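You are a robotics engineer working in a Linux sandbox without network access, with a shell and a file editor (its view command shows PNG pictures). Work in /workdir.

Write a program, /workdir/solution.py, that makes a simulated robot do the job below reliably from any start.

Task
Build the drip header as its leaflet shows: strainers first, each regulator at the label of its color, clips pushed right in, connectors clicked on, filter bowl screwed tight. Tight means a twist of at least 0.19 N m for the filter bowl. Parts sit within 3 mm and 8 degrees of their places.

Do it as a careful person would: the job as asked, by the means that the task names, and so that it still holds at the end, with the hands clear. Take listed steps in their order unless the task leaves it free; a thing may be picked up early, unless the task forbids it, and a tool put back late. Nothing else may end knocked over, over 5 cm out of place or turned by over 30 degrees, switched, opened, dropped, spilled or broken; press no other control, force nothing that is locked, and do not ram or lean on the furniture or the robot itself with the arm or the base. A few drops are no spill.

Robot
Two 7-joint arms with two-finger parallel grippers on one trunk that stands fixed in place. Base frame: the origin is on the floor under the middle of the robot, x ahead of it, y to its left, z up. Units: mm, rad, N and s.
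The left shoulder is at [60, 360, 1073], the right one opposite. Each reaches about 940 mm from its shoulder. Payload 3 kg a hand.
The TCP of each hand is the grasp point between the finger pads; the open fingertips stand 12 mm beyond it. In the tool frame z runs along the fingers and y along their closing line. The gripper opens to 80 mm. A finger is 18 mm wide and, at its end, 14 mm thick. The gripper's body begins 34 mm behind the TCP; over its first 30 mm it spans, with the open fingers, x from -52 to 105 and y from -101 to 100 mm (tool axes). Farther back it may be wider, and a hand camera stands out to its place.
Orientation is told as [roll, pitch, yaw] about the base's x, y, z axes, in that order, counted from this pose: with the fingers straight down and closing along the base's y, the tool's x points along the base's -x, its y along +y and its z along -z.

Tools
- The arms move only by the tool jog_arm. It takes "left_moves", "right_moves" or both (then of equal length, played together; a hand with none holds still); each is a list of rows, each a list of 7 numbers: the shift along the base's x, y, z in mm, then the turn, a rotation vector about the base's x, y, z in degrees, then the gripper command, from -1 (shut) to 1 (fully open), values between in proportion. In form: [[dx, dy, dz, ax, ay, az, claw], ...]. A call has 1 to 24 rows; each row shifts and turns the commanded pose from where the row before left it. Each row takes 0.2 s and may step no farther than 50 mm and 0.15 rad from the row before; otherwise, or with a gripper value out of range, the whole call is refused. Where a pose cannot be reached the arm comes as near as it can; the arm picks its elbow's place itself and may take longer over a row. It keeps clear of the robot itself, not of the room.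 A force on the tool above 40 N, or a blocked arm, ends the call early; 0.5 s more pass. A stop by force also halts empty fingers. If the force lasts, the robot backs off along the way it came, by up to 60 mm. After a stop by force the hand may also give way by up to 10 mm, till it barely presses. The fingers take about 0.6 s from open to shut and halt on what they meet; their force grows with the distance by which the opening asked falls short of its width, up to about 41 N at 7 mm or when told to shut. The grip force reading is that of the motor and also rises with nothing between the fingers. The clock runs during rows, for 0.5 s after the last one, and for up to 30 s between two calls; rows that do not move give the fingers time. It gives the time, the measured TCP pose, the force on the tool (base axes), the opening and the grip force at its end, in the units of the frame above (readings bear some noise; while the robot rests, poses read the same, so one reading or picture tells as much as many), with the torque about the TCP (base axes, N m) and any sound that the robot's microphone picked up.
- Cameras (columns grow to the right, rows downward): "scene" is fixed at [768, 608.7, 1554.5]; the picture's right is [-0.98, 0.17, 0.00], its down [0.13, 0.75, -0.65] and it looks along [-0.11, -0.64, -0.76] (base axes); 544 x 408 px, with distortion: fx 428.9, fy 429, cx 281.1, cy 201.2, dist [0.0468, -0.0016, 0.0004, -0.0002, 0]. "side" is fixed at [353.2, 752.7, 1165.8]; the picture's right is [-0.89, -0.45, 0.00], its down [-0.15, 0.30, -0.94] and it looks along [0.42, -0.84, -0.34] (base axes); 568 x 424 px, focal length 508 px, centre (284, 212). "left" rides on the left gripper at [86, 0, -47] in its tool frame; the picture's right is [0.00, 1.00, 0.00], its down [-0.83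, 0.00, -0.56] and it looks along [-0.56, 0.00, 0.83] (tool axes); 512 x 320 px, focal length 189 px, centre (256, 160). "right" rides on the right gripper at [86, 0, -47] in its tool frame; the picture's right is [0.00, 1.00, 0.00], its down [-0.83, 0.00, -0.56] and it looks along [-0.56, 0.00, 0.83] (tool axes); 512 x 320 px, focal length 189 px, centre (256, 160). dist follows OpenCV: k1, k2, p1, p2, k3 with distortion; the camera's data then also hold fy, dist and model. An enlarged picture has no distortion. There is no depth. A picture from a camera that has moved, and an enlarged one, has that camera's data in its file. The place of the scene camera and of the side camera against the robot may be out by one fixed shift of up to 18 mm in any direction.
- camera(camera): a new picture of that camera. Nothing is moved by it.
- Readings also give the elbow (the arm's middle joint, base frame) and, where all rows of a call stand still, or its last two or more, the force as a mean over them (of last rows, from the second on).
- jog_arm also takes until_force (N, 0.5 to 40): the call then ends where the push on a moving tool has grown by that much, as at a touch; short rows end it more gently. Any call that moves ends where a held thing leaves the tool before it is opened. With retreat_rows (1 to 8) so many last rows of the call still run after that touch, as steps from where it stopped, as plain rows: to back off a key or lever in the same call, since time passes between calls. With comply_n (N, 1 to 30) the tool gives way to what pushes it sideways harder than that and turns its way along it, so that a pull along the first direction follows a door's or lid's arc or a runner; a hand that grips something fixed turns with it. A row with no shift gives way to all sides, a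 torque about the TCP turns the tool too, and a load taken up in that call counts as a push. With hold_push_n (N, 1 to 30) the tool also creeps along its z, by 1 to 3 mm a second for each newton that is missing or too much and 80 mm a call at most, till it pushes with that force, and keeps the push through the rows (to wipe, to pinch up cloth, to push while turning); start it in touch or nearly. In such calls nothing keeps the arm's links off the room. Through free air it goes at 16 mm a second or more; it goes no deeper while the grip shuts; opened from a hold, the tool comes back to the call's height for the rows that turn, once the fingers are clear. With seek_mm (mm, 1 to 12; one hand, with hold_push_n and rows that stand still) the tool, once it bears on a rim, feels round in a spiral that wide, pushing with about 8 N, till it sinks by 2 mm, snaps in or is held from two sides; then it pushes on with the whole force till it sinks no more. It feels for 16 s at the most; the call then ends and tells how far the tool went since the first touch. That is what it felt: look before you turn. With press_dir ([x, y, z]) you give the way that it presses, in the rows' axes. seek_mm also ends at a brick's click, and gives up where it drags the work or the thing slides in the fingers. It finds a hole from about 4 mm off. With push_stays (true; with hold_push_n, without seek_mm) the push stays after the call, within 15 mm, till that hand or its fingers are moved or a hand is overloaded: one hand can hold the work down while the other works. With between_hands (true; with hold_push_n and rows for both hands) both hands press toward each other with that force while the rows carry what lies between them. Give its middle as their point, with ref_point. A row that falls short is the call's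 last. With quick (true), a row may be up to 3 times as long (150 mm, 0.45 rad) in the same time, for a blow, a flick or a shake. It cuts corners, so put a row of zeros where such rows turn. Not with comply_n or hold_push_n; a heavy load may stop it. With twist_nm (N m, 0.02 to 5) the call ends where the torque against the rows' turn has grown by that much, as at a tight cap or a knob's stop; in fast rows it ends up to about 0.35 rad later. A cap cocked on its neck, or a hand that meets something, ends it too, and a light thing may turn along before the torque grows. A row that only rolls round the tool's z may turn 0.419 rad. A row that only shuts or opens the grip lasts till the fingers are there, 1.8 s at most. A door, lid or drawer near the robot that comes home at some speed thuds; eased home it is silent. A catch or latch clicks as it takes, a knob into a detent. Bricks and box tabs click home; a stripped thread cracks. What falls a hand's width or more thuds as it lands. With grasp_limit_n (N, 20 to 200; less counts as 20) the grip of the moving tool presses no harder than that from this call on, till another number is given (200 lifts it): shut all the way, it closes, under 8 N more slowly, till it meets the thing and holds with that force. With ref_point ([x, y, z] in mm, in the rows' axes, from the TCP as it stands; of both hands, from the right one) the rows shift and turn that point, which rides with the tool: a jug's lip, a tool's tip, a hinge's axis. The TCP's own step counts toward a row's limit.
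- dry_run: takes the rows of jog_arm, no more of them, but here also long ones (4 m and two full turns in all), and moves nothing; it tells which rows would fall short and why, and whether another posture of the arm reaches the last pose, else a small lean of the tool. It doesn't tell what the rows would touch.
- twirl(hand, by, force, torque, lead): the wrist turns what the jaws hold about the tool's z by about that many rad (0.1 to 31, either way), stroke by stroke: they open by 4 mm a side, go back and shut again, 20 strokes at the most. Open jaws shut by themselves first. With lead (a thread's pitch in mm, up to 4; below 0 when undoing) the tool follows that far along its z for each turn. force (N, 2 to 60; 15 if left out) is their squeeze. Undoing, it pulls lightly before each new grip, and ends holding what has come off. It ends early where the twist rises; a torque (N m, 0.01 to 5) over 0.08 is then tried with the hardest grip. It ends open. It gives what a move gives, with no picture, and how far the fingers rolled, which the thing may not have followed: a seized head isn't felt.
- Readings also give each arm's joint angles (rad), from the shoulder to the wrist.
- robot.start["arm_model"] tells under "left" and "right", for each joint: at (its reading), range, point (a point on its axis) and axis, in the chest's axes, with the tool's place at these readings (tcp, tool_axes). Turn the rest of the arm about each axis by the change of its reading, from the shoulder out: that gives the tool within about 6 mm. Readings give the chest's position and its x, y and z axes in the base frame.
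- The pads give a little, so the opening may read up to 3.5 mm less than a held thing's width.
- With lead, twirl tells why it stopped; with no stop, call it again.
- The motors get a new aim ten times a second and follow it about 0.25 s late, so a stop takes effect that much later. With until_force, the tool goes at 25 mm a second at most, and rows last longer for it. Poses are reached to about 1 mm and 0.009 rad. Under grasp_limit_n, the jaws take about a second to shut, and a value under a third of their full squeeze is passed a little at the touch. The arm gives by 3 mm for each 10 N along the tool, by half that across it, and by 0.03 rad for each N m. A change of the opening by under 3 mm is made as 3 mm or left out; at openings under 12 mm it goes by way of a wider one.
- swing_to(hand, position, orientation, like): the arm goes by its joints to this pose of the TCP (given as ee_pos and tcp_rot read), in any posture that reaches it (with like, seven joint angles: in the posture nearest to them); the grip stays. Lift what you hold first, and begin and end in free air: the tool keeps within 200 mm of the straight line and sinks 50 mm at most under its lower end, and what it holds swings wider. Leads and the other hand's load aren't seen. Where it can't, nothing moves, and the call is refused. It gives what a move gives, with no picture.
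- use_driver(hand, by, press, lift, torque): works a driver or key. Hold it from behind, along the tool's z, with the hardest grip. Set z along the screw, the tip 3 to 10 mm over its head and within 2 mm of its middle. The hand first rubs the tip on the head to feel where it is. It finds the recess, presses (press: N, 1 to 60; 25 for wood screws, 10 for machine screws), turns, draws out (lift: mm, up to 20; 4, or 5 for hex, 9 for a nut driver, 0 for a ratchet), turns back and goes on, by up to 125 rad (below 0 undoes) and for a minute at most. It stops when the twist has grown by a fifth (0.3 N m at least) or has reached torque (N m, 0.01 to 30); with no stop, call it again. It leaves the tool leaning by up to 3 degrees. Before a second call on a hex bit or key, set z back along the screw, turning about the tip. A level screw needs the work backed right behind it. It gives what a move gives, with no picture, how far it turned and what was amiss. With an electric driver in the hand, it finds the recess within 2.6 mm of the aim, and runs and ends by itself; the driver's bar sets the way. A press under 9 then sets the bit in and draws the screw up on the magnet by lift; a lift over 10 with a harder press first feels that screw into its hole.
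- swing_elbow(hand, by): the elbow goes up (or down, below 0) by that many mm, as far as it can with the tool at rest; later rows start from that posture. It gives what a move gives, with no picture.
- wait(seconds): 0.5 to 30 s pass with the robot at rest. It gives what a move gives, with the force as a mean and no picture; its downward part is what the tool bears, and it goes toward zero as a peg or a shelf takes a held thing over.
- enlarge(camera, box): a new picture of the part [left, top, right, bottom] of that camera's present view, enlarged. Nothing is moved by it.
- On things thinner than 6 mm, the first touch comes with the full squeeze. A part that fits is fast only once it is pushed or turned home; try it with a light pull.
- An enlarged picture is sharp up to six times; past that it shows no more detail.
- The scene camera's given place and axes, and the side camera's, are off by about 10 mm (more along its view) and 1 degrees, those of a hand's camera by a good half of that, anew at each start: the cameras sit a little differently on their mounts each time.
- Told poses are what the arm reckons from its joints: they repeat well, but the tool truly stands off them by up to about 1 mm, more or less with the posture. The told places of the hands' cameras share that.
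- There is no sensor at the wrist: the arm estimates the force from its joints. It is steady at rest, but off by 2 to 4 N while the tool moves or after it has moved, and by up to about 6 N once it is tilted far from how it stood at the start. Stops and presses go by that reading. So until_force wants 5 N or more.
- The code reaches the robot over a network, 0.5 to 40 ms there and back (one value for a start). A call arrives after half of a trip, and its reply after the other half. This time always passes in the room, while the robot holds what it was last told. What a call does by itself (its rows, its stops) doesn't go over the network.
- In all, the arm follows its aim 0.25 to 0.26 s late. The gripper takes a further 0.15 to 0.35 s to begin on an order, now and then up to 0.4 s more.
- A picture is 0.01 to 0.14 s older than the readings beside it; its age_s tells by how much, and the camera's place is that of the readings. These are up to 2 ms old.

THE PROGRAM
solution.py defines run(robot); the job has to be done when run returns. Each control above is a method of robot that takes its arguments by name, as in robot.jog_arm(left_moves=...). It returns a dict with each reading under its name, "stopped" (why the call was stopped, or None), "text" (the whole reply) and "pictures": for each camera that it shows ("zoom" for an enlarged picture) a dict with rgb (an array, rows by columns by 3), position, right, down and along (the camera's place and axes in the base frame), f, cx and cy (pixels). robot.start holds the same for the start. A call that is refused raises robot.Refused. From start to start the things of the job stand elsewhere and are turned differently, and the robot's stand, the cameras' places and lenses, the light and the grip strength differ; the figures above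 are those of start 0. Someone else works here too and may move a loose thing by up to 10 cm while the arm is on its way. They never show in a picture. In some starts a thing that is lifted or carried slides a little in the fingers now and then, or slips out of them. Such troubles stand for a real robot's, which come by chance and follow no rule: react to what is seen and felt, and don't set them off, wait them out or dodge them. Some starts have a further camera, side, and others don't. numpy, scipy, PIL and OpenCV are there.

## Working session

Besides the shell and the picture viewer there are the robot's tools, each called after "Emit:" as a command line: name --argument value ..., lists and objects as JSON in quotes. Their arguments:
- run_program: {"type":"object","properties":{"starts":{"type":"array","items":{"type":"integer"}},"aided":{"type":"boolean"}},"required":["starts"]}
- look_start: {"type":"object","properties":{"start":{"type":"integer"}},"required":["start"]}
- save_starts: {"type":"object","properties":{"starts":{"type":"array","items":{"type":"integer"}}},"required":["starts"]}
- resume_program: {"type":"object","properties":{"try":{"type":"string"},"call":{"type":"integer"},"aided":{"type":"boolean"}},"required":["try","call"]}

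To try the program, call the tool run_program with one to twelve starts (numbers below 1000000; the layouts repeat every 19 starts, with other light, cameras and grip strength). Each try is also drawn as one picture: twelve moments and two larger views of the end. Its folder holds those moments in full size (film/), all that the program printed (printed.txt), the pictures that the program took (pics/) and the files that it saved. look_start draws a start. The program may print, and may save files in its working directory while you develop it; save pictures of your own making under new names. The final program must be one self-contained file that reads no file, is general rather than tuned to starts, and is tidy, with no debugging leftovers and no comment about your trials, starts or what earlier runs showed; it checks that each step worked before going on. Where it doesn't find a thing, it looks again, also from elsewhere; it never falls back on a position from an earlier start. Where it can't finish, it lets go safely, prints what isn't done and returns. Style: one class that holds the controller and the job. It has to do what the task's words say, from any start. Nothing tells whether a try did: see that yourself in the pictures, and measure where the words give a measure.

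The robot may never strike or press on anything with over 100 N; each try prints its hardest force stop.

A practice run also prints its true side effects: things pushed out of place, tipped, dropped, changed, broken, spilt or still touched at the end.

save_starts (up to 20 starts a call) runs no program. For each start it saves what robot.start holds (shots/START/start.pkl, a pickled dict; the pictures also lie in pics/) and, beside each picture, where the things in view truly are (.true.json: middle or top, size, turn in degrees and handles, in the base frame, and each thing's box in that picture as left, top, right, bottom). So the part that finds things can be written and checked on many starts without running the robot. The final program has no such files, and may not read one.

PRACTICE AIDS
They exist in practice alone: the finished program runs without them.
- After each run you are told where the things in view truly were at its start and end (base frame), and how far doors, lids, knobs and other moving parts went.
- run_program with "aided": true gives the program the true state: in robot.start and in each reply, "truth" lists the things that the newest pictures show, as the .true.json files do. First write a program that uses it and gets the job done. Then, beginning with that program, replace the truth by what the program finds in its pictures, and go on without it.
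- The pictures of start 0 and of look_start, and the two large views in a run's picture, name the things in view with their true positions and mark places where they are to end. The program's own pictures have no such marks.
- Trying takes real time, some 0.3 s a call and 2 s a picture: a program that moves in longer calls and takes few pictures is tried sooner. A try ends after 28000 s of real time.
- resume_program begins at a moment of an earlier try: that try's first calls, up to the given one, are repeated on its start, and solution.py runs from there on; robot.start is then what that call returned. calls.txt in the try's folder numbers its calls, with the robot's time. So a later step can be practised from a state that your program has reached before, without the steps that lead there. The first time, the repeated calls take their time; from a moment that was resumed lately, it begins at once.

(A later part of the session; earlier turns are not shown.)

```bash
cd /workdir && cat src/p1_geometry.py src/p2_shapes.py src/p3_things.py
```

```text
"""Builds the drip header: strainers, regulators, clips, connectors, filter screen, bowl.

Lengths are in mm. A pose is a 4 x 4 matrix in the base frame. The z axis of a round part
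runs from its foot to its top; the x axis of a clip runs from its handle to its tips.
"""
from itertools import combinations, permutations, product
from types import SimpleNamespace as Record

import cv2
import numpy as np
from scipy.spatial import ConvexHull
from scipy.spatial.transform import Rotation


def require(condition, trouble):
    if not condition:
        raise RuntimeError(trouble)


# ---------------------------------------------------------------- poses

def rotated(vector):
    """The pose, or poses, of a turn about the origin by a rotation vector."""
    vector = np.array(vector, float)
    pose = np.zeros(vector.shape[:-1] + (4, 4))
    pose[..., :3, :3] = Rotation.from_rotvec(vector).as_matrix()
    pose[..., 3, 3] = 1
    return pose


def turned(axis, degrees):
    return rotated(np.multiply.outer(np.radians(degrees), np.eye(3)["xyz".index(axis)]))


def shifted(x=0.0, y=0.0, z=0.0):
    shift = np.stack(np.broadcast_arrays(x, y, z), -1)
    pose = np.tile(np.eye(4), shift.shape[:-1] + (1, 1))
    pose[..., :3, 3] = shift
    return pose


def inverted(pose):
    return np.linalg.inv(pose)


def placed(pose, points):
    """Points of a thing's own frame in the frame that its pose, or poses, are told in."""
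    return points @ np.swapaxes(pose[..., :3, :3], -1, -2) + pose[..., None, :3, 3]


def difference(start, end):
    """The shift and the rotation vector that lead from one pose to another."""
    turn = end[..., :3, :3] @ np.swapaxes(start[..., :3, :3], -1, -2)
    return end[..., :3, 3] - start[..., :3, 3], Rotation.from_matrix(turn).as_rotvec()


def nudged(pose, twist, pivot):
    """The pose after a shift (twist[:3]) and a turn (twist[3:]) about a pivot."""
    motion = rotated(twist[..., 3:])
    motion[..., :3, 3] = twist[..., :3] + pivot - motion[..., :3, :3] @ pivot
    return motion @ pose


def apart(start, end):
    """The distance in mm and the angle in degrees between two poses."""
    shift, turn = difference(start, end)
    return np.linalg.norm(shift), np.degrees(np.linalg.norm(turn))


def leaning(azimuth, tilt, side=1):
    """Fingers that lean from straight down toward an azimuth; side 1 has the camera ahead."""
    return turned("z", azimuth) @ turned("y", -tilt) @ np.diag([side, -side, -1.0, 1.0])


def unit(vectors):
    return vectors / (np.linalg.norm(vectors, axis=-1, keepdims=True) + 1e-9)


# ---------------------------------------------------------------- arms

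EASY_POSTURE = np.array([0, 0.4, 0, 1.6, 0, 1.3, -0.8])
POSTURE_SPREAD = np.array([1.2, 0.7, 0.3, 0.8, 1.2, 1.2, 2.8])
POSTURE_WEIGHT = np.array([0, 0, 0.6, 0, 0.3, 0, 0])


def arm_model(start, hand):
    """An arm's joint axes, with a table of postures from which to solve for a pose."""
    told, chest = start["arm_model"][hand], np.eye(4)
    chest[:3, :3], chest[:3, 3] = np.transpose(start["chest axes"]), start["chest position"]
    tool = shifted(*told["tcp"])
    tool[:3, :3] = Rotation.from_matrix(np.transpose(told["tool_axes"])).as_matrix()
    arm = Record(zero=np.array(told["at"]), limits=np.transpose(told["range"]), tool=chest @ tool,
                 points=placed(chest, np.array(told["point"])),
                 axes=unit(np.array(told["axis"])) @ chest[:3, :3].T)
    arm.postures = EASY_POSTURE + POSTURE_SPREAD * np.random.default_rng(0).uniform(-1, 1, (6000, 7))
    arm.keys = pose_keys(forward(arm, arm.postures)[0])
    arm.handicaps = np.float32(0.5 * (arm.keys ** 2).sum(1) + 0.06 * arm.postures[:, 4] ** 2)
    return arm


def pose_keys(poses):
    wrist = poses[:, :3, 3] - 200 * poses[:, :3, 2]
    return np.hstack([wrist / 400, poses[:, :3, 0], poses[:, :3, 2]]).astype(np.float32)


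def forward(arm, postures):
    """For each posture: the tool's pose, a point on each joint's axis and that axis."""
    link, points, axes = np.tile(np.eye(4), (len(postures), 1, 1)), [], []
    for point, axis, angle in zip(arm.points, arm.axes, (postures - arm.zero).T):
        points.append(link[:, :3, :3] @ point + link[:, :3, 3])
        axes.append(link[:, :3, :3] @ axis)
        joint = rotated(np.outer(angle, axis))
        joint[:, :3, 3] = point - joint[:, :3, :3] @ point
        link = link @ joint
    return link @ arm.tool, np.stack(points, 1), np.stack(axes, 1)


def inverse(arm, poses):
    """Postures for the tool's poses, and the strain of each: infinite where out of reach."""
    nearness = pose_keys(poses) @ arm.keys.T - arm.handicaps
    postures = arm.postures[nearness.argmax(1)]
    low, high = arm.limits[0] + 0.1, arm.limits[1] - 0.1
    low[3] = 0.62
    for step in range(40):
        tool, points, axes = forward(arm, postures)
        shift, turn = difference(tool, poses)
        error = np.hstack([shift / 300, turn])
        size = np.linalg.norm(error, axis=1, keepdims=True)
        slopes = np.concatenate([np.cross(axes, tool[:, None, :3, 3] - points) / 300, axes], 2)
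        crowding = np.maximum(low + 0.35 - postures, 0) - np.maximum(postures - high + 0.35, 0)
        pull = (POSTURE_WEIGHT * (EASY_POSTURE - postures) + crowding) * (0.5 if step < 28 else 0)
        wanted = error / np.maximum(1, size / 0.4) - (pull[:, None] @ slopes)[:, 0]
        normal = np.swapaxes(slopes, 1, 2) @ slopes + 1e-3 * np.eye(6)
        change = pull + (slopes @ np.linalg.solve(normal, wanted[..., None]))[..., 0]
        postures = np.clip(postures + np.clip(change, -0.4, 0.4), low, high)
    strain = (POSTURE_WEIGHT * (postures - EASY_POSTURE) ** 2 + 40 * crowding ** 2).sum(1)
    return postures, np.where(size[:, 0] < 2e-3, strain, np.inf)


def strains(arm, poses):
    """The strain of each pose, solved for only where the wrist is within reach."""
    result = np.full(len(poses), np.inf)
    near = np.linalg.norm(poses[:, :3, 3] - 200 * poses[:, :3, 2] - arm.points[1], axis=1) < 806
    if near.any():
        result[near] = inverse(arm, poses[near])[1]
    return result


# ---------------------------------------------------------------- shapes

FACETS = 16


def solid(corners, colour):
    """A convex piece: its corners, bounding planes, faces and sharp edges."""
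    corners = np.array(corners, float)
    hull = ConvexHull(corners)
    planes = np.unique(hull.equations.round(4), axis=0)
    edges = [corners[np.delete(hull.simplices[face], corner)]
             for (face, corner), other in np.ndenumerate(hull.neighbors)
             if face < other and hull.equations[face, :3] @ hull.equations[other, :3] < 0.85]
    return Record(corners=corners, planes=planes, colour=colour, edges=edges, barrel=None,
                  faces=corners[hull.simplices], normals=hull.equations[:, :3])


def block(xs, ys, zs, colour):
    return solid(list(product(xs, ys, zs)), colour)


def ring(radius, z, count):
    angles = np.arange(count) * 2 * np.pi / count
    return np.c_[radius * np.cos(angles), radius * np.sin(angles), np.full(count, z)]


def lathed(*sections, frame=np.eye(4)):
    """Round pieces about a frame's z axis, from rows of z0, z1, r0, r1 and colour."""
    pieces = []
    for z0, z1, r0, r1, colour in sections:
        piece = solid(placed(frame, np.r_[ring(r0, z0, FACETS), ring(r1, z1, FACETS)]), colour)
        piece.edges, piece.barrel = [], (frame, z0, z1, r0, r1)
        pieces.append(piece)
    return pieces


def stroke(start, end, spacing):
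    """Points along a line, each followed by the line's direction."""
    count = max(1, round(np.linalg.norm(end - start) / spacing))
    points = start + np.outer((np.arange(count) + 0.5) / count, end - start)
    return np.c_[points, np.tile(unit(end - start), (count, 1))]


def shape(pieces, spacing):
    """A union of pieces, with samples of its skin and of the edges that show from any side."""
    planes = np.tile([0, 0, 0, -1.0], (len(pieces), max(len(p.planes) for p in pieces), 1))
    skin, colours, edges = [], [], []
    for index, piece in enumerate(pieces):
        planes[index, :len(piece.planes)] = piece.planes
        sides = piece.faces[:, 1:] - piece.faces[:, :1]
        areas = np.cumsum(np.linalg.norm(np.cross(sides[:, 0], sides[:, 1]), axis=1) / 2)
        face = np.searchsorted(areas, np.arange(spacing ** 2 / 2, areas[-1], spacing ** 2))
        shares = np.outer(np.arange(1, len(face) + 1), [0.7549, 0.5698]) % 1
        shares = np.where(shares.sum(1, keepdims=True) > 1, 1 - shares, shares)
        points = piece.faces[face, 0] + np.einsum("ni,nij->nj", shares, sides[face])
        skin.append(np.c_[points, piece.normals[face]])
        colours += [piece.colour] * len(face)
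        edges += [stroke(start, end, 0.7 * spacing) for start, end in piece.edges]
        if piece.barrel:
            frame, z0, z1, r0, r1 = piece.barrel
            for radius, z in ((r0, z0), (r1, z1)):
                rim = placed(frame, ring(radius, z, 24))
                edges.append(np.c_[rim, unit(np.roll(rim, 1, 0) - np.roll(rim, -1, 0))])
    skin, edges = np.vstack(skin), np.vstack(edges)
    probes = skin[:, :3] + 0.05 * skin[:, 3:]
    bare = ((planes[..., :3] @ probes.T + planes[..., 3:]).max(1) > 0).all(0)
    edges = edges[np.unique(edges[:, :3].round(1), axis=0, return_index=True)[1]]
    return Record(pieces=pieces, planes=planes, spacing=spacing, edges=edges,
                  points=skin[bare, :3], normals=skin[bare, 3:], colours=np.array(colours)[bare],
                  corners=np.vstack([piece.corners for piece in pieces]),
                  round=all(piece.barrel for piece in pieces))


def hull_points(body):
    return np.r_[body.points, body.edges[:, :3], body.corners]


def slab(*levels):
    """A piece of the hand, from rows of z and the extents in x and y there."""
    return solid([(x, y, z) for z, xs, ys in levels for x in xs for y in ys], "white")


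TOLD_MOUNT = shifted(86, 0, -47) @ turned("y", -34.14) @ turned("z", 90)
FINGER = shape([slab((12, (-9, 9), (0, 14)), (-10, (-9, 9), (0, 15))),
                slab((-10, (-9, 9), (0, 17)), (-22, (-11, 11), (0, 27)), (-36, (-11, 11), (0, 27)))], 3.5)
PALM = shape([slab((-34, (-20, 20), (-102, 102)), (-100, (-32, 32), (-102, 102)))], 8)
WRIST = shape([slab((-45, (-53, -20), (-17, 17)), (-82, (-53, -20), (-17, 17))),
               slab((-42, (75, 110), (-15, 15)), (-76, (75, 110), (-15, 15))),
               slab((-58, (80, 100), (-8, 8)), (-125, (10, 40), (-8, 8))),
               *lathed((-300, -100, 66, 52, "white"))], 12)


def hand_points(opening, fingers_only=False):
    finger = hull_points(FINGER) + (0, opening / 2, 0)
    return np.vstack([finger, finger * (1, -1, 1), *map(hull_points, () if fingers_only else (PALM, WRIST))])


# ---------------------------------------------------------------- the things on the bench

SOCKETS = (0.0, -65.0, -130.0, -195.0)
FILTER = 90.0
LABEL_COLOURS = ("green", "red", "yellow", "blue")


def header_shape(labels):
    """The header, about the foot of the first socket's axis; the labels lie toward -x."""
    pieces = [block((-59.6, 50), (-243.5, 155), (0, 17.4), "board"),
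              *lathed((-233, -219, 14.1, 14.1, "dark"), (-219, 133, 12.2, 12.2, "dark"),
                      (133, 155.2, 13.1, 13.1, "yellow"), frame=shifted(z=33) @ turned("x", -90)),
              *lathed((19, 52, 26.8, 26.8, "dark"), (52, 68.3, 20.5, 19.6, "dark"),
                      (68.3, 83.2, 9.3, 8, "dark"), frame=shifted(y=FILTER))]
    for y, label in zip(SOCKETS, labels):
        pieces += [block((-58.5, -35), (y - 28, y + 28), (18.36, 18.4), label),
                   *lathed((30, 87.1, 16.9, 16.9, "dark"), (87.1, 87.14, 11.6, 11.6, "dark"), frame=shifted(y=y))]
    return shape(pieces, 8)


def label_points(y):
    return np.array(list(product(range(-55, -38, 4), y + np.arange(-24, 25, 4), [18.4])))


def rack_shape():
    holes = [lathed((16, 16.04, 10.8, 10.8, "wood"), frame=shifted(x, y))[0] for x in (-32, 32) for y in (-32, 32)]
    return shape([block((-50, 50), (-60, 60), (0, 4), "wood"), block((-51, 51), (-51, 51), (4, 16), "wood"),
                  *holes], 8)


def regulator_shape(colour):
    return shape(lathed((0, 10.6, 9.4, 10, colour), (10.6, 17.6, 7, 7, colour), (17.6, 23.8, 9.5, 9.5, colour),
                        (23.8, 27.5, 15, 15, colour), (27.5, 55.7, 13, 13, colour),
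                        (55.7, 71, 7.3, 7.5, "dark"), (71, 74, 7.5, 6.2, "dark")), 4.5)


def clip_shape():
    fork = [solid([(x, side * y, z) for x, y in ((4.5, 7.4), (4.5, 12.4), (23.5, 7.4), (23.5, 12.4),
                                                 (28.5, 9), (28.5, 10.9)) for z in (0, 3.5)], "white")
            for side in (-1, 1)] + [block((-7.5, 4.5), (-12.4, 12.4), (0, 3.5), "white")]
    for piece in fork:
        piece.edges = [edge for edge in piece.edges if edge[:, 2].min() > 0]
    return shape([block((-28.2, -5.2), (-5.8, 5.8), (0.8, 17.4), "white"), *fork], 3)


def across(z, width, cost, offset=0.0):
    """A spot where the fingers close across a round part, with the TCP offset toward the hand."""
    return shifted(-offset, 0, z), width, cost, GRIP_TILTS


def endwise(length):
    """The spots where the fingers close on the two ends of a round part."""
    return [(shifted(z=length / 2) @ turned("x", 90) @ shifted(x, 0, 4.5), length, 5 + abs(x) / 3, [0])
            for x in (0, -5, 5)]


def clip_spots():
    """The spots where the fingers close on the sides of a clip's handle, and on its ends."""
    return [(shifted(-22, 0, 16.8), 11.6, 0, GRIP_TILTS), (shifted(-12, 0, 18.5), 11.6, 4, GRIP_TILTS),
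            (shifted(-20, 0, 3), 11.6, 4, [180]),
            *[(shifted(-16.7, y, z) @ turned("z", yaw), 23, 5 + abs(y) / 4, GRIP_TILTS)
              for y, z in ((0, 19), (-5, 19), (5, 19), (-10, 15), (10, 15)) for yaw in (-90, 90)]]


def grips_at(body, spots):
    """The grips in which only the pads touch a part; those cost more that have the camera see it end on."""
    grips = []
    for frame, width, cost, tilts in spots:
        for tilt, side in product(tilts, (1, -1)):
            pose = frame @ leaning(0, tilt, side)
            x, y, z = placed(inverted(pose), hull_points(body)).T
            on_palm = (z < -31) & (np.abs(x) < 24)
            on_fingers = (np.abs(x) < 9.5) & (np.abs(z) < 12.5) & (np.abs(y) > width / 2 + 0.5)
            end_on = body.round * max(abs(unit((pose @ TOLD_MOUNT)[:3, 3] - frame[:3, 3])[2]) - 0.9, 0)
            awkward = 30 * end_on + 0.5 * (side < 0) + (min(tilt, 65) / 40 - 1) ** 2
            if not (on_palm | on_fingers).any():
                grips += [Record(pose=pose, width=width, opening=min(width + gap, 80), cost=cost + awkward + extra)
                          for gap, extra in ((14, 0), (7, 3))]
    return grips


def kind_of_part(body, rests, spots, seat, way, clear, entered, short=0, push=0):
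    """What the job knows of a kind of part.

    rests: the ways in which it can lie on the bench.
    spots: where to hold it, as a frame for the TCP, the width there, a cost, and the hand's tilts.
    seat: its x and z against its socket or the filter; way: the direction in which it goes in.
    In mm before the seat it is still free (clear), past the rim (entered) and let go (short).
    push: the force that drives it home.
    """
    return Record(body=body, rests=rests, grips=grips_at(body, spots), seat=seat, way=way, clear=clear,
                  entered=entered, short=short, push=push)


STANDING, LYING, UPENDED = np.eye(4), turned("y", 90), turned("x", 180)
DOWN, AHEAD = np.array([0, 0, -1.0]), np.array([1.0, 0, 0])
GRIP_TILTS = (-40, -20, 0, 20, 35, 45, 55, 65, 90, 115, 135)
RACK = rack_shape()
KINDS = {
    **{colour + " regulator": kind_of_part(
        regulator_shape(colour), [STANDING, LYING],
        [across(46, 26, 0, 3.5), across(72, 15, 3), across(26, 30, 4, 3), *endwise(74)],
        seat=(0, 63), way=DOWN, clear=52, entered=19, push=16) for colour in LABEL_COLOURS},
    "connector": kind_of_part(
        shape(lathed((0, 20.1, 13.45, 13.45, "yellow"), (20.1, 24.7, 12.6, 12.6, "yellow"),
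                     (24.7, 26.2, 12.6, 11.1, "yellow"), (26.2, 32, 5.3, 4.4, "yellow"),
                     (32, 38, 5.7, 4.4, "yellow"), (38, 44, 5.7, 4.3, "yellow")), 4), [STANDING, LYING],
        [across(17, 26.9, 0, 3.5), across(8, 26.9, 2, 3.5), *endwise(44)],
        seat=(0, 119), way=DOWN, clear=32, entered=16.5, push=26),
    "screen": kind_of_part(
        shape(lathed((0, 8, 15, 15, "dark"), (8, 52, 14.2, 14.2, "mesh"),
                     (52, 60, 15, 15, "dark"), (60, 60.04, 10.1, 10.1, "dark")), 4.5), [STANDING, LYING],
        [across(45, 29.5, 0, 2), across(25, 29.5, 3, 2), *endwise(60)],
        seat=(0, 68), way=DOWN, clear=28, entered=10, push=10),
    "bowl": kind_of_part(
        shape(lathed((0, 20, 25.7, 25.8, "mesh"), (20, 82.8, 24, 23.8, "pane"),
                     (82.8, 85.5, 23.8, 21.3, "glass")), 7), [STANDING, LYING, UPENDED],
        [across(68, 48, 0), across(40, 48, 2), across(15, 51.5, 4)],
        seat=(0, 63), way=DOWN, clear=78, entered=3.5),
    "clip": kind_of_part(
        clip_shape(), [STANDING, turned("x", 115), turned("x", -115), UPENDED], clip_spots(),
        seat=(-12, 77.2), way=AHEAD, clear=42, entered=24, push=22),
    "strainer": kind_of_part(
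        shape(lathed((0, 16.3, 9.85, 9.85, "mesh"), (16.3, 17.6, 7.9, 7.9, "white"),
                     (17.6, 54.5, 3.4, 3.4, "white"), (54.5, 58.2, 3.4, 1.6, "white")), 3), [STANDING, LYING],
        [across(55, 6.8, 0), across(55, 6.8, 2, 7), across(36, 6.8, 3, 9), across(9, 19.7, 4, 7)],
        seat=(0, 44), way=DOWN, clear=55, entered=10, short=6),
}
FINGERTIPS = Record(body=Record(round=True), grips=[
    Record(pose=leaning(0, tilt, side) @ shifted(9 * side, 0, -13), width=0, opening=0, cost=tilt / 30)
    for tilt in (10, 25, 40, 55) for side in (1, -1)])


def thing(name, pose):
    return Record(name=name, kind=KINDS[name], body=KINDS[name].body, pose=pose)


def shortfall(kind, pose, seat):
    """How far a part still has to go along its way to a seat."""
    return (seat - pose)[:3, 3] @ seat[:3, :3] @ kind.way
```

```bash
cd /workdir && cat src/p4_vision.py src/p5_room.py src/p8_dev.py dev/plans.py dev/stock.py
```

```text
# ---------------------------------------------------------------- pictures

FILM = np.array([512, 320])

# Brightness, red over green and green over blue (logarithms, against the bench top): means, spreads.
COLOURS = {
    "bench": (-0.10, 0.00, 0.00, 0.17, 0.016, 0.016),
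    "glass": (-0.12, 0.04, 0.06, 0.17, 0.03, 0.02),
    "white": (0.20, 0.13, 0.10, 0.20, 0.03, 0.025),
    "dark": (-1.00, 0.13, 0.07, 0.38, 0.045, 0.035),
    "mesh": (-0.62, 0.04, 0.01, 0.15, 0.028, 0.02),
    "board": (-0.45, 0.44, 0.35, 0.28, 0.06, 0.09),
    "wood": (-0.20, 0.34, 0.37, 0.30, 0.04, 0.06),
    "yellow": (-0.52, 0.33, 0.95, 0.38, 0.06, 0.26),
    "red": (-0.65, 1.00, 0.13, 0.30, 0.20, 0.06),
    "green": (-0.70, -0.38, 0.50, 0.35, 0.22, 0.13),
    "blue": (-0.50, -0.15, -0.36, 0.28, 0.14, 0.11),
}
BLENDS = {**{colour: [colour] for colour in COLOURS}, "label": LABEL_COLOURS,
          "mesh": ["mesh", "dark"], "pane": ["glass", "mesh", "dark"]}
CHANNELS = list(BLENDS)


def colour_features(rgb):
    logs = np.log(cv2.GaussianBlur(rgb.astype(np.float32), (0, 0), 0.8) + 12)
    return logs @ np.float32([[1 / 3, 1, 0], [1 / 3, -1, 1], [1 / 3, 0, -1]])


def bench_tint(views):
    """The commonest bluish colour of a camera's pictures of the bench."""
    tints = np.vstack([colour_features(view.rgb)[::4, ::4, 1:].reshape(-1, 2) for view in views])
    counts, *bins = np.histogram2d(*tints.T, bins=40, range=[(-0.4, 0.0), (-0.35, 0.05)])
    peak = np.unravel_index(cv2.GaussianBlur(counts, (0, 0), 1).argmax(), counts.shape)
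    rough = np.array([edges[index] for edges, index in zip(bins, peak)])
    return np.median(tints[np.abs(tints - rough).max(1) < 0.04], axis=0)


def colour_evidence(view):
    """For each pixel and channel, from -1 (another colour) to 1 (that colour)."""
    features = colour_features(view.rgb)
    features[..., 1:] -= view.camera.tint
    bench = np.abs(features[..., 1:]).max(2) < 0.03
    features[..., 0] -= np.percentile(features[bench, 0], 60) if bench.mean() > 0.03 else np.log(160)
    fits = {colour: -4 * np.log1p((((features - np.float32(model[:3])) / np.float32(model[3:])) ** 2).sum(2) / 5)
            - np.float32(np.log(model[3:]).sum()) for colour, model in COLOURS.items()}
    evidence = []
    for blend in BLENDS.values():
        rival = np.max([fit - 2 * (colour != "bench") for colour, fit in fits.items() if colour not in blend], 0)
        evidence.append(np.tanh((np.max([fits[colour] for colour in blend], 0) - np.maximum(rival, -1)) / 2))
    return np.dstack(evidence) * view.open[..., None]


def eye(view):
    return view.tool @ view.camera.mount


def project(view, points):
    """Pixel places of points, their depths, and which of them lie in the picture."""
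    return on_film(view, placed(inverted(eye(view)), points))


def on_film(view, points):
    depths = np.maximum(points[..., 2], 1)
    pixels = points[..., :2] * (view.f / depths)[..., None] + np.float32(view.centre)
    columns, rows = pixels[..., 0], pixels[..., 1]
    return pixels, depths, (depths > 20) & (columns > 1) & (rows > 1) & (columns < FILM[0] - 1) & (rows < FILM[1] - 1)


def sampled(image, pixels, inside, *channel):
    """The image's values at pixel places; 0 outside."""
    pixels = (pixels * inside[..., None]).astype(int)
    return image[(pixels[..., 1], pixels[..., 0], *channel)] * inside


def silhouette(view, pieces, pose, margin):
    """The pixels that the pieces cover, widened by a margin in mm."""
    mask = np.zeros(view.rgb.shape[:2], np.uint8)
    for piece in pieces:
        pixels, depths, _ = project(view, placed(pose, piece.corners))
        if depths.min() > 5:
            fill(mask, pixels, margin * view.f / depths.mean(), 1)
    return mask > 0


def fill(image, corners, margin, value):
    """Paints the hull of the corners, widened by a margin."""
    hull = cv2.convexHull(np.round((corners - 0.5) * 16).astype(np.int32))
    cv2.fillConvexPoly(image, hull, value, shift=4)
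    if margin >= 0.75:
        cv2.polylines(image, [hull], True, value, round(2 * margin), shift=4)


def explain(view, known):
    """Takes a known thing's pixels out of the evidence for others."""
    for colour in sorted({piece.colour for piece in known.body.pieces}):
        mask = silhouette(view, [piece for piece in known.body.pieces if piece.colour == colour], known.pose, 2)
        view.evidence[mask & (view.evidence[..., CHANNELS.index(colour)] > -0.6), 1:] = -0.25


def support(body, poses, views, others=None):
    """For each pose: the seen area of a thing, and that area counted by how its colours match.

    Given the other things, there is only one pose, and what they hide of it is left out.
    """
    channels = np.array([CHANNELS.index(colour) for colour in body.colours])
    skin, normals = np.float32(body.points), np.float32(body.normals)
    seen, matched = np.zeros(len(poses)), np.zeros(len(poses))
    for view in views:
        local = np.float32(inverted(eye(view)) @ poses)
        near = np.flatnonzero(on_film(view, placed(local, skin[::len(skin) // 8]))[2].any(1))
        for some in np.array_split(near, len(near) // 500 + 1):
            pixels, _, inside = on_film(view, placed(local[some], skin))
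            if others is not None:
                inside &= shown(body.points, body, poses[0], view, others)
            sights = unit(np.einsum("nij,ni->nj", local[some, :3, :3], -local[some, :3, 3]) - skin.mean(0))
            facing = np.maximum(sights @ normals.T, 0) * inside * body.spacing ** 2
            seen[some] += facing.sum(1)
            matched[some] += (facing * sampled(view.evidence, pixels, inside, channels)).sum(1)
    return seen, matched


def middle(body, pose):
    return placed(pose, (body.corners.min(0) + body.corners.max(0))[None] / 2)[..., 0, :]


def climb(body, poses, views, spread, rounds):
    """Random search from the poses for the best colour match; spread's rows are the free twists."""
    rng = np.random.default_rng(0)
    for step in range(rounds + 1):
        best = poses[np.argsort(-support(body, poses, views)[1])[:5]]
        twists = rng.normal(size=(70, len(spread))) @ spread * 0.7 ** step
        poses = np.r_[best, nudged(np.resize(best, (70, 4, 4)), twists, middle(body, best[0]))]
    return best[0]


def hidden(points, viewpoint, body, pose):
    """Which of the points a body hides from a viewpoint."""
    local = placed(inverted(pose), np.r_[points, [viewpoint]])
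    heights = body.planes[..., :3] @ local.T + body.planes[..., 3:] + 0.3
    starts, rises = heights[..., :-1], heights[..., -1:] - heights[..., :-1]
    crossing = -starts / np.where(np.abs(rises) < 1e-9, 1e-9, rises)
    enter = np.where(rises <= -1e-9, crossing, 0).max(1, initial=0)
    leave = np.where(rises > -1e-9, crossing, 1).min(1, initial=1)
    return (enter < leave).any(0)


def shown(points, body, pose, view, others):
    """Which of a thing's own points a view shows."""
    points = placed(pose, points)
    visible = project(view, points)[2]
    for other in [Record(body=body, pose=pose), *view.own_hand, *others]:
        visible[visible] = ~hidden(points[visible], eye(view)[:3, 3], other.body, other.pose)
    return visible


def outline(body, pose, view, others):
    """The points of a thing's edges that a view shows, and their directions, in its own frame."""
    viewpoint, edges = eye(view)[:3, 3], [body.edges]
    for frame, z0, z1, r0, r1 in (piece.barrel for piece in body.pieces if piece.barrel):
        x, y, _ = placed(inverted(pose @ frame), viewpoint[None])[0]
        if z1 - z0 > 3 and np.hypot(x, y) > 1.5 * r0:
            for angle in np.arctan2(y, x) + np.array([-1, 1]) * np.arccos(r0 / np.hypot(x, y)):
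                ends = np.c_[np.outer([r0, r1], [np.cos(angle), np.sin(angle)]), [z0, z1]]
                edges.append(stroke(*placed(frame, ends), 0.4 * body.spacing))
    edges = np.vstack(edges)
    edges = edges[shown(edges[:, :3], body, pose, view, others)]
    return edges[:, :3], edges[:, 3:]


def edge_planes(view, points, directions, reach):
    """Seeks an edge within reach of each point: the planes through the camera and it, and its contrast."""
    pixels, depths, _ = project(view, points)
    along = unit(project(view, points + 0.1 * directions)[0] - pixels)
    across = along[:, ::-1] * (-1, 1)
    span = max(2.5, reach * view.f / np.median(depths))
    offsets = np.arange(-round(2 * span) - 2, round(2 * span) + 3) / 2
    profile = 0
    for slide in (-1.5, 0, 1.5):
        probes = (pixels + slide * along)[:, None] + offsets[:, None] * across[:, None] - 0.5
        profile += cv2.remap(view.smooth, probes.astype(np.float32), None, cv2.INTER_LINEAR,
                             borderMode=cv2.BORDER_REPLICATE)
    slopes, offsets = np.linalg.norm(profile[:, 4:] - profile[:, :-4], axis=2) / 6, offsets[2:-2]
    peaks = (slopes[:, 1:-1] >= slopes[:, :-2]) & (slopes[:, 1:-1] > slopes[:, 2:])
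    strengths = peaks * np.sqrt(slopes[:, 1:-1]) * np.exp(-(offsets[1:-1] / span) ** 2)
    best, each = strengths.argmax(1) + 1, np.arange(len(points))
    before, at, after = (slopes[each, best + step] for step in (-1, 0, 1))
    found = offsets[best] + np.clip((before - after) / (before - 2 * at + after - 1e-6), -1, 1) / 4
    rays = np.c_[(pixels + found[:, None] * across - view.centre) / view.f, np.ones(len(points))]
    return unit(np.cross(rays, np.c_[along, np.zeros(len(points))])), at * peaks.any(1)


def sight(body, pose, view, others, reach):
    """Points of a thing's edges, each with the plane (camera axes) and the weight of the edge seen near it."""
    points, directions = outline(body, pose, view, others)
    if len(points) == 0:
        return view, points, points, np.zeros(0)
    normals, contrast = edge_planes(view, placed(pose, points), directions @ pose[:3, :3].T, reach)
    return view, points, normals, np.minimum(contrast / 12, 1) * (contrast > 2.5)


def fit_edges(body, pose, views, spread, reaches, others=(), camera=None, guesses=None):
    """Moves a pose, within the twists of spread, till the thing's edges lie on those in the views.

    Given a camera, its mount is fitted too; guesses are first poses, one for each view.
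    Returns the pose and the share of its edges that were found.
    """
    amounts = np.zeros(len(spread) + 6)
    mount_spread = np.diag([8, 8, 8, 0.02, 0.02, 0.02]) * (camera is not None)
    for reach in reaches:
        sightings = [sight(body, guess, view, others, reach)
                     for view, guess in zip(views, guesses or [pose] * len(views))]
        trust = np.hstack([sighting[3] for sighting in sightings])
        for scale in reach * np.array([8, 4, 2, 1, 0.5, 0.5] if guesses else [0.6, 0.33, 0.33]):
            pivot, slopes, misses = middle(body, pose), [], []
            for view, points, normals, _ in sightings:
                world, outward = placed(pose, points), normals @ eye(view)[:3, :3].T
                local = placed(inverted(eye(view)), world)
                slopes.append(np.c_[np.c_[outward, np.cross(world - pivot, outward)] @ spread.T,
                                    -np.c_[normals, np.cross(local, normals)] @ mount_spread])
                misses.append((normals * local).sum(1))
            slopes, misses = np.vstack(slopes), np.hstack(misses)
            weights = trust / (1 + (misses / scale) ** 2) / (0.5 * reach) ** 2
            change = -np.linalg.solve(slopes.T @ (weights[:, None] * slopes) + np.eye(len(amounts)),
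                                      slopes.T @ (weights * misses) + amounts)
            amounts += change
            pose = nudged(pose, change[:-6] @ spread, pivot)
            if camera:
                camera.mount = camera.mount @ nudged(np.eye(4), change[-6:] @ mount_spread, np.zeros(3))
        guesses = None
    return pose, ((np.abs(misses) < 0.4 + 0.08 * body.spacing) & (trust > 0)).sum() / max(len(misses), 20)


def freedom(slide, spin, rise=0.0, tip=0.0):
    """Twists of a thing on the bench: mm along it, degrees about the vertical, mm up, degrees over."""
    return np.diag([slide, slide, rise, *np.radians([tip, tip, spin])])


def set_aside(view, fixtures, bench):
    """Clears the evidence of fixed things and of wide areas that are not the bench top; marks the rest as bare."""
    foreign = view.evidence[..., 0] <= 0
    for fixture in fixtures:
        explain(view, fixture)
        foreign &= ~silhouette(view, fixture.body.pieces, fixture.pose, 3)
    radius = round(36 * view.f / (eye(view)[2, 3] - bench))
    disc = cv2.getStructuringElement(cv2.MORPH_ELLIPSE, (2 * radius + 1,) * 2)
    padded = np.pad(np.uint8(foreign), 2 * radius, constant_values=1)
    wide = cv2.dilate(cv2.morphologyEx(padded, cv2.MORPH_OPEN, disc), np.ones((5, 5)))
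    wide = wide[2 * radius:-2 * radius, 2 * radius:-2 * radius] > 0
    view.evidence[wide & view.open, 1:] = -0.25
    view.bare = ~wide & view.open


def yawed(body, rest, step):
    """The poses of a thing that rests in one way on z = 0, with its middle over the origin."""
    pose = shifted(*-middle(body, rest)[:2], -placed(rest, body.corners)[:, 2].min()) @ rest
    return turned("z", np.arange(0, 360, 360 if body.round and abs(rest[2, 2]) > 0.99 else step)) @ pose


def proposals(body, rests, views, floor):
    """Poses of a thing, in each way it can rest on a floor's relief, wherever the views show one of its colours."""
    step, poses = 1.6 * body.spacing, []
    channels = [CHANNELS.index(colour) for colour in set(body.colours)]
    tinted = [view.evidence[..., channels].max(2) for view in views]
    x, y = (axis.ravel() for axis in np.meshgrid(np.arange(470, 1050, step), np.arange(-680, 680, step)))
    z = floor[tuple(np.int32(np.c_[x, y] - MAP_ORIGIN).T)]
    spots = np.unique(np.r_[np.c_[x, y, z], np.c_[x, y, np.full(len(x), floor.min())]], axis=0)
    for rest in rests:
        ways = yawed(body, rest, 20)
        points = spots + middle(body, ways[0])
        votes = sum(sampled(image, *project(view, points)[::2]) for view, image in zip(views, tinted))
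        poses += [shifted(*spots[votes > 0.5].T) @ way for way in ways]
    return np.concatenate(poses)


def appraised(body, pose, views, spread, reaches, others):
    """A thing fitted near a pose, with the area that speaks for it and a merit of 1 at the best."""
    pose, edges = fit_edges(body, pose, views, spread, reaches, others)
    seen, matched = np.ravel(support(body, pose[None], views, others))
    colours = matched / (seen + 0.05 * len(body.points) * body.spacing ** 2)
    return Record(body=body, pose=pose, weight=matched * edges, colours=colours, edges=edges)


def settle(body, poses, views, others, loose):
    """The best fit of a thing near the given poses: flat on the bench or, if it is loose, propped up."""
    starts = np.array([climb(body, pose[None], views, freedom(body.spacing, 10), 6) for pose in poses])
    fits = [appraised(body, pose, views, freedom(3, 4, 2 * loose), (3, 2, 1.5, 1), others) for pose in starts]
    best = max(fits, key=lambda fit: fit.weight)
    if not loose:
        return best
    propped = climb(body, starts, views, freedom(5, 8, 7, 14), 9)
    propped = appraised(body, propped, views, freedom(2, 4, 2, 4), (3, 2, 1.5, 1), others)
    return propped if propped.weight > 1.2 * best.weight else best


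def find(body, rests, count, views, floor, others, loose=True):
    """Up to count things of one shape, best first; their pixels are taken out of the views."""
    poses, found = proposals(body, rests, views, floor), []
    places, ways = middle(body, poses), np.c_[poses[:, 2], poses[:, 0, :3] > 0.01].round(2)
    seen, matched = support(body, poses, views)
    ranks = matched / (seen + 0.2 * len(body.points) * body.spacing ** 2)
    reach = 0.25 * np.ptp(body.corners, axis=0).max()
    for _ in range(count + 6):
        if len(found) == count or len(poses) == 0 or ranks.max() < -0.1:
            break
        distances = np.linalg.norm(places - places[ranks.argmax()], axis=1)
        near = np.flatnonzero((distances < 2 * reach) & (ranks > -1))
        near = near[np.argsort(-matched[near])]
        firsts = near[np.sort(np.unique(ways[near], axis=0, return_index=True)[1])[:3]]
        fit = settle(body, poses[firsts], views, others, loose)
        ranks[(distances < reach) | (np.linalg.norm(places - middle(body, fit.pose), axis=1) < reach)] = -1
        if fit.edges > (0.42 if loose else 0.25) and fit.colours > 0.15:
            found.append(fit)
            for view in views:
                explain(view, fit)
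            near = np.flatnonzero((np.linalg.norm(places - middle(body, fit.pose), axis=1) < 5 * reach) & (ranks > -1))
            matched[near] = support(body, poses[near], views)[1]
            ranks[near] = matched[near] / (seen[near] + 0.2 * len(body.points) * body.spacing ** 2)
    return found


# ---------------------------------------------------------------- room for the hands

MAP_ORIGIN, MAP_SIZE = np.array([350, -750]), (850, 1500)


def relief(terrain, things):
    """The height of the bench and all that stands on it, in cells of a millimetre."""
    layer = np.zeros_like(terrain)
    pieces = [placed(each.pose, piece.corners) for each in things for piece in each.body.pieces]
    for corners in sorted(pieces, key=lambda corners: corners[:, 2].max()):
        fill(layer, (corners[:, :2] - MAP_ORIGIN)[:, ::-1], 0, corners[:, 2].max())
    return np.maximum(terrain, layer)


def widened(heights, margin):
    outline = cv2.MORPH_ELLIPSE if margin < 10 else cv2.MORPH_RECT
    return cv2.dilate(heights, cv2.getStructuringElement(outline, (2 * margin + 1,) * 2))


def overlap(heights, poses, points):
    """For each pose: how deep the deepest of the points lies in a relief."""
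    frames = np.float32(shifted(*-MAP_ORIGIN) @ poses)[:, :3]
    x, y, z = np.einsum("nij,jp->inp", frames, np.float32(np.c_[points, np.ones(len(points))].T), optimize=True)
    cells = x.astype(np.int32) * MAP_SIZE[1] + y.astype(np.int32)
    return (heights.take(cells, mode="clip") - z).max(-1)


def chart(views, bench):
    """Where the views show bare bench, and a terrain that rises steeply over whatever stands behind that."""
    x, y = np.meshgrid(*(np.arange(0, size, 5) + start for size, start in zip(MAP_SIZE, MAP_ORIGIN)), indexing="ij")
    points = np.stack([x, y, np.full(x.shape, bench)], -1)
    votes = sum(sampled(view.bare, *project(view, points)[::2]) for view in views)
    bare = cv2.morphologyEx(np.uint8(votes > 0), cv2.MORPH_CLOSE, np.ones((3, 3))) > 0
    depths = np.cumsum(np.cumsum(~bare & (np.cumsum(bare, 0) > 20), 0) > 0, 0)
    rises = cv2.dilate(np.float32(np.minimum(10 * depths + 20 * (depths > 0), 290)), np.ones((1, 13)))
    return tuple(np.kron(cells, np.ones((5, 5))).astype(np.float32) for cells in (bare, bench + rises))


def spins(body, poses):
    """For each pose, the poses that a part cannot be told from; the first has a level y axis."""
    if not body.round:
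        return poses[:, None]
    level = np.degrees(np.arctan2(poses[:, 2, 1], poses[:, 2, 0])) * (np.abs(poses[:, 2, 2]) < 0.995)
    return poses[:, None] @ turned("z", (level[:, None] + np.arange(0, 360, 10)).ravel()).reshape(-1, 36, 4, 4)


def crowding(reliefs, tools, grip):
    """The cost of the hand's nearness to things, from reliefs of growing margin; infinite in the first."""
    points, shut = hand_points(grip.opening), hand_points(grip.width, fingers_only=True)
    costs = np.where(overlap(reliefs[0], tools, np.r_[shut, points[::29]]) < -0.8, 0, np.inf)
    touching = np.flatnonzero(costs == 0)
    for heights, cost in zip(reliefs[::-1], (1, 4, np.inf)):
        touching = touching[overlap(heights, tools[touching], points) > -0.8]
        costs[touching] = cost
    return costs


def cheapest(holds, count):
    """Which grips are among the cheapest of those that will do."""
    costs = holds[0].min((0, 1))
    return np.isfinite(costs) & (costs <= np.sort(costs)[count - 1])


def levelled(part, tool):
    """The tool's pose, turned about a lying round part's axis till the fingers are level."""
    axis = part.pose[:3, 2]
    if not part.body.round or abs(axis @ tool[:3, 1]) > 0.5 or abs(axis[2]) > 0.8:
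        return tool
    return nudged(tool, np.r_[0, 0, 0, -axis * tool[2, 1] / np.cross(axis, tool[:3, 1])[2]], part.pose[:3, 3])


import pickle, time
DUMP = True


def log(*words):
    np.set_printoptions(precision=2, suppress=True, linewidth=250)
    text = " ".join(str(round(float(w), 2) if isinstance(w, (float, np.floating)) else w) for w in words)
    with open("log.txt", "a") as f:
        f.write(text + "\n")


def dump(tag, name, pose, views, others, count=[0]):
    if DUMP:
        count[0] += 1
        pickle.dump(dict(tag=tag, name=name, pose=pose, others=[(getattr(o, "name", name), o.pose) for o in others],
                         views=[dict(hand=v.hand, tool=v.tool, mount=v.camera.mount, tint=v.camera.tint, f=v.f, centre=v.centre,
                                     png=cv2.imencode(".jpg", v.rgb, [1, 97, cv2.IMWRITE_JPEG_SAMPLING_FACTOR, cv2.IMWRITE_JPEG_SAMPLING_FACTOR_444])[1],
                                     hand_poses=[h.pose for h in v.own_hand]) for v in views]), open(f"dump{count[0]:03d}.pkl", "wb"))


def save(j):
    t = j.readings["time"]
    pickle.dump(dict(time=t, fixed=[(f.name, f.pose) for f in j.fixed], loose=[(f.name, f.pose) for f in j.loose], headers=j.headers,
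                     cameras=j.cameras, arms={h: {k: v for k, v in vars(a).items() if k in ("zero", "limits", "tool", "points", "axes")} for h, a in j.arms.items()},
                     places=j.places, bare=np.uint8(j.bare[::5, ::5]), terrain=np.float32(j.terrain[::5, ::5] - j.bench).astype(np.float16),
                     unparked=j.unparked, openings=j.openings), open(f"state{int(t):04d}.pkl", "wb"))
from stock import *
def desc(T):
    z=T[:3,2]; return f'{np.degrees(np.arctan2(z[1],z[0])):.0f}/{np.degrees(np.arccos(-z[2])):.0f}{"^" if T[2,0]>0 else "v"}'
def gd(g): z=g.pose[:3,2]; return f'{g.pose[2,3]:.0f}:{np.degrees(np.arctan2(z[0],-z[2])):.0f}{"^" if g.pose[1,1]<0 else "v"}'
def why(j,pl):
    s=''
    for p in j.loose:
        if p.name in [q.name for q in pl]:
            c=j.holds(p.kind,p.pose[None],j.reliefs(p))[0][0].min(0); s+=f'{p.name} {middle(p.body,p.pose).round()} {p.pose[:3,2 if p.body.round else 0]} '+' '.join(f'{gd(p.kind.grips[g])}={c[g]:.1f}' for g in np.argsort(c)[:6] if c[g]<99)+';'
    for q in pl:
        k=KINDS[q.name]; c=j.holds(k,(j.header.pose@q.seat)[None],j.reliefs())[0][0].min(0); s+=f' goal {q.seat[1,3]} '+' '.join(f'{gd(k.grips[g])}={c[g]:.1f}' for g in np.argsort(c)[:6] if c[g]<99)
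    return s
def sim(i):
    j=world(i); out=[]; t0=time.time()
    for n in range(40):
        if not j.places: break
        pl=[p for p in j.places if p.step==j.places[0].step]
        try: e=j.plan(pl)
        except RuntimeError as x: out.append('\n  FAIL '+why(j,pl)+'\n'); j.places=[p for p in j.places if p.step!=pl[0].step]; continue
        if e.cost>6 or not e.place: out.append(f'{e.part.name[:5]}{"" if e.place else "*"+e.deed.__name__} {e.hand[0]} {e.cost:.1f} w{e.grip.width:.0f} {desc(e.pick)}>{desc(e.drop)}')
        e.part.pose=e.target if e.deed==j.drag else e.drop@inverted(e.grip.pose)
        if e.place:
            j.places=[p for p in j.places if p is not e.place]; j.loose=[p for p in j.loose if p is not e.part]; e.part.pose=j.header.pose@e.place.seat; j.fixed.append(e.part)
    if j.fixed[-1].name=='bowl':
        h,T=j.stroke_for(j.fixed[-1]); out.append(f'stroke {h} {desc(T[0])} {desc(T[-1])}')
    return f'{i} {time.time()-t0:.0f}s '+' | '.join(out)
if __name__=='__main__':
  with Pool(2) as p:
    for r in p.imap(sim,[int(a) for a in sys.argv[1:]] or range(19)): print(r,flush=True)
# offline stock taking -> data/w{i}.pkl
from off import *
from multiprocessing import Pool
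job.log=lambda *a:None
def fake(i):
    st=pickle.load(open(f'/workdir/shots/{i}/start.pkl','rb')); return DripHeaderJob(Record(start=st))
def places(j,labels=LABEL_COLOURS):
    steps = [[("strainer", y) for y in SOCKETS], [(label + " regulator", y) for label, y in zip(labels, SOCKETS)],[("clip", y) for y in SOCKETS], [("connector", y) for y in SOCKETS],[("screen", FILTER)], [("bowl", FILTER)]]
    j.places = [Record(name=name, step=number, seat=shifted(KINDS[name].seat[0], y, KINDS[name].seat[1])) for number, step in enumerate(steps) for name, y in step]
def one(i):
    job.log=lambda *a:None
    j=fake(i); V,P=calibrated(i); V=V[:12]; j.header=Record(name='header',body=header_shape(LABEL_COLOURS),pose=P); j.bench=P[2,3]; j.fixed=[j.header]; places(j)
    for v in V: explain(v,j.header)
    for f in find(RACK,[STANDING],1,V,np.full(MAP_SIZE,j.bench),j.fixed,loose=False): j.fixed.append(Record(name='rack',body=RACK,pose=f.pose))
    j.take_stock(V); T=truth(i); e=[]
    for p in j.loose:
        d=min([np.linalg.norm(middle(p.body,p.pose)-t['centre']) for t in T if all(w in t['name'] for w in p.name.split())]+[999]); e.append(round(d) if d<30 else p.name[:4])
    pickle.dump(dict(fixed=[(f.name,f.pose) for f in j.fixed],loose=[(f.name,f.pose) for f in j.loose],bare=j.bare[::5,::5],terrain=j.terrain[::5,::5]),open(f'/workdir/data/w{i}.pkl','wb'))
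    return f'{i} {len(j.fixed)} {len(j.loose)} {e}'
def world(i):
    j=fake(i); w=pickle.load(open(f'/workdir/data/w{i}.pkl','rb')); places(j)
    j.fixed=[Record(name=n,pose=p,body=header_shape(LABEL_COLOURS) if n=='header' else RACK) for n,p in w['fixed']]; j.header=j.fixed[0]; j.bench=j.header.pose[2,3]; j.headers={h:j.header.pose for h in SIDES}
    j.loose=[thing(n,j.grounded(thing(n,p))) for n,p in w['loose']]; j.bare,j.terrain=(np.kron(w[k],np.ones((5,5))).astype(np.float32) for k in('bare','terrain')); return j
if __name__=='__main__':
  with Pool(2) as p:
    for r in p.imap(one,[int(a) for a in sys.argv[1:]] or range(19)): print(r)
  ims=[]
  for i in range(19):
    j=world(i); h=relief(j.terrain,j.fixed+j.loose)-j.bench; im=cv2.applyColorMap(np.uint8(np.clip(np.sqrt(np.maximum(h,0))*15,0,255)),cv2.COLORMAP_TURBO)[...,::-1].copy(); im[(j.bare==0)&(h<1)]=0; ims.append(im[::-4,::-4])
  montage(ims,4,'/tmp/a.png')
```

```bash
cd /workdir && nproc && time dev/py dev/plans.py 1 5 14 15 2>&1 | tail -40
```

```text
2
1 29s clip*set_down r 3.2 w12 0/0v>0/0v | clip*set_down l 7.4 w23 125/20^>120/20^ | clip*drag r -1.0 w0 -10/25v>-10/25v | stroke left -5/20v -85/20v
5 32s clip*set_down l 4.4 w12 -15/20v>-0/20v | clip*drag l -2.8 w0 160/10^>160/10^ | conne*set_down l 3.2 w27 37/25^>120/25^ | stroke left -5/20v -85/20v
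14 43s strai*set_down l 2.1 w7 114/35^>-20/35^ | yello*drag r 26.9 w0 50/55^>50/55^ | yello*set_down r 9.7 w74 -0/40^>180/0^ | clip*set_down r 3.3 w12 0/0v>0/0v | clip*set_down l 7.4 w23 -12/20^>-120/20^ | conne*set_down r 7.2 w27 94/25^>-60/25^ | conne*set_down r 14.3 w44 -15/0^>-30/0^ | bowl*set_down l 8.1 w52 -78/25^>90/25^ | stroke left 0/45v -75/45v
15 32s yello r 7.5 w15 8/45v>30/45v | green r 7.7 w15 38/55v>30/55v | clip*set_down r 4.4 w12 43/20v>30/20v | clip*set_down r 7.4 w23 10/35^>30/35^ | conne l 10.8 w27 -26/25v>20/65^ | stroke left -5/20v -85/20v
real	1m13.016s
user	2m11.694s
sys	0m4.145s
```

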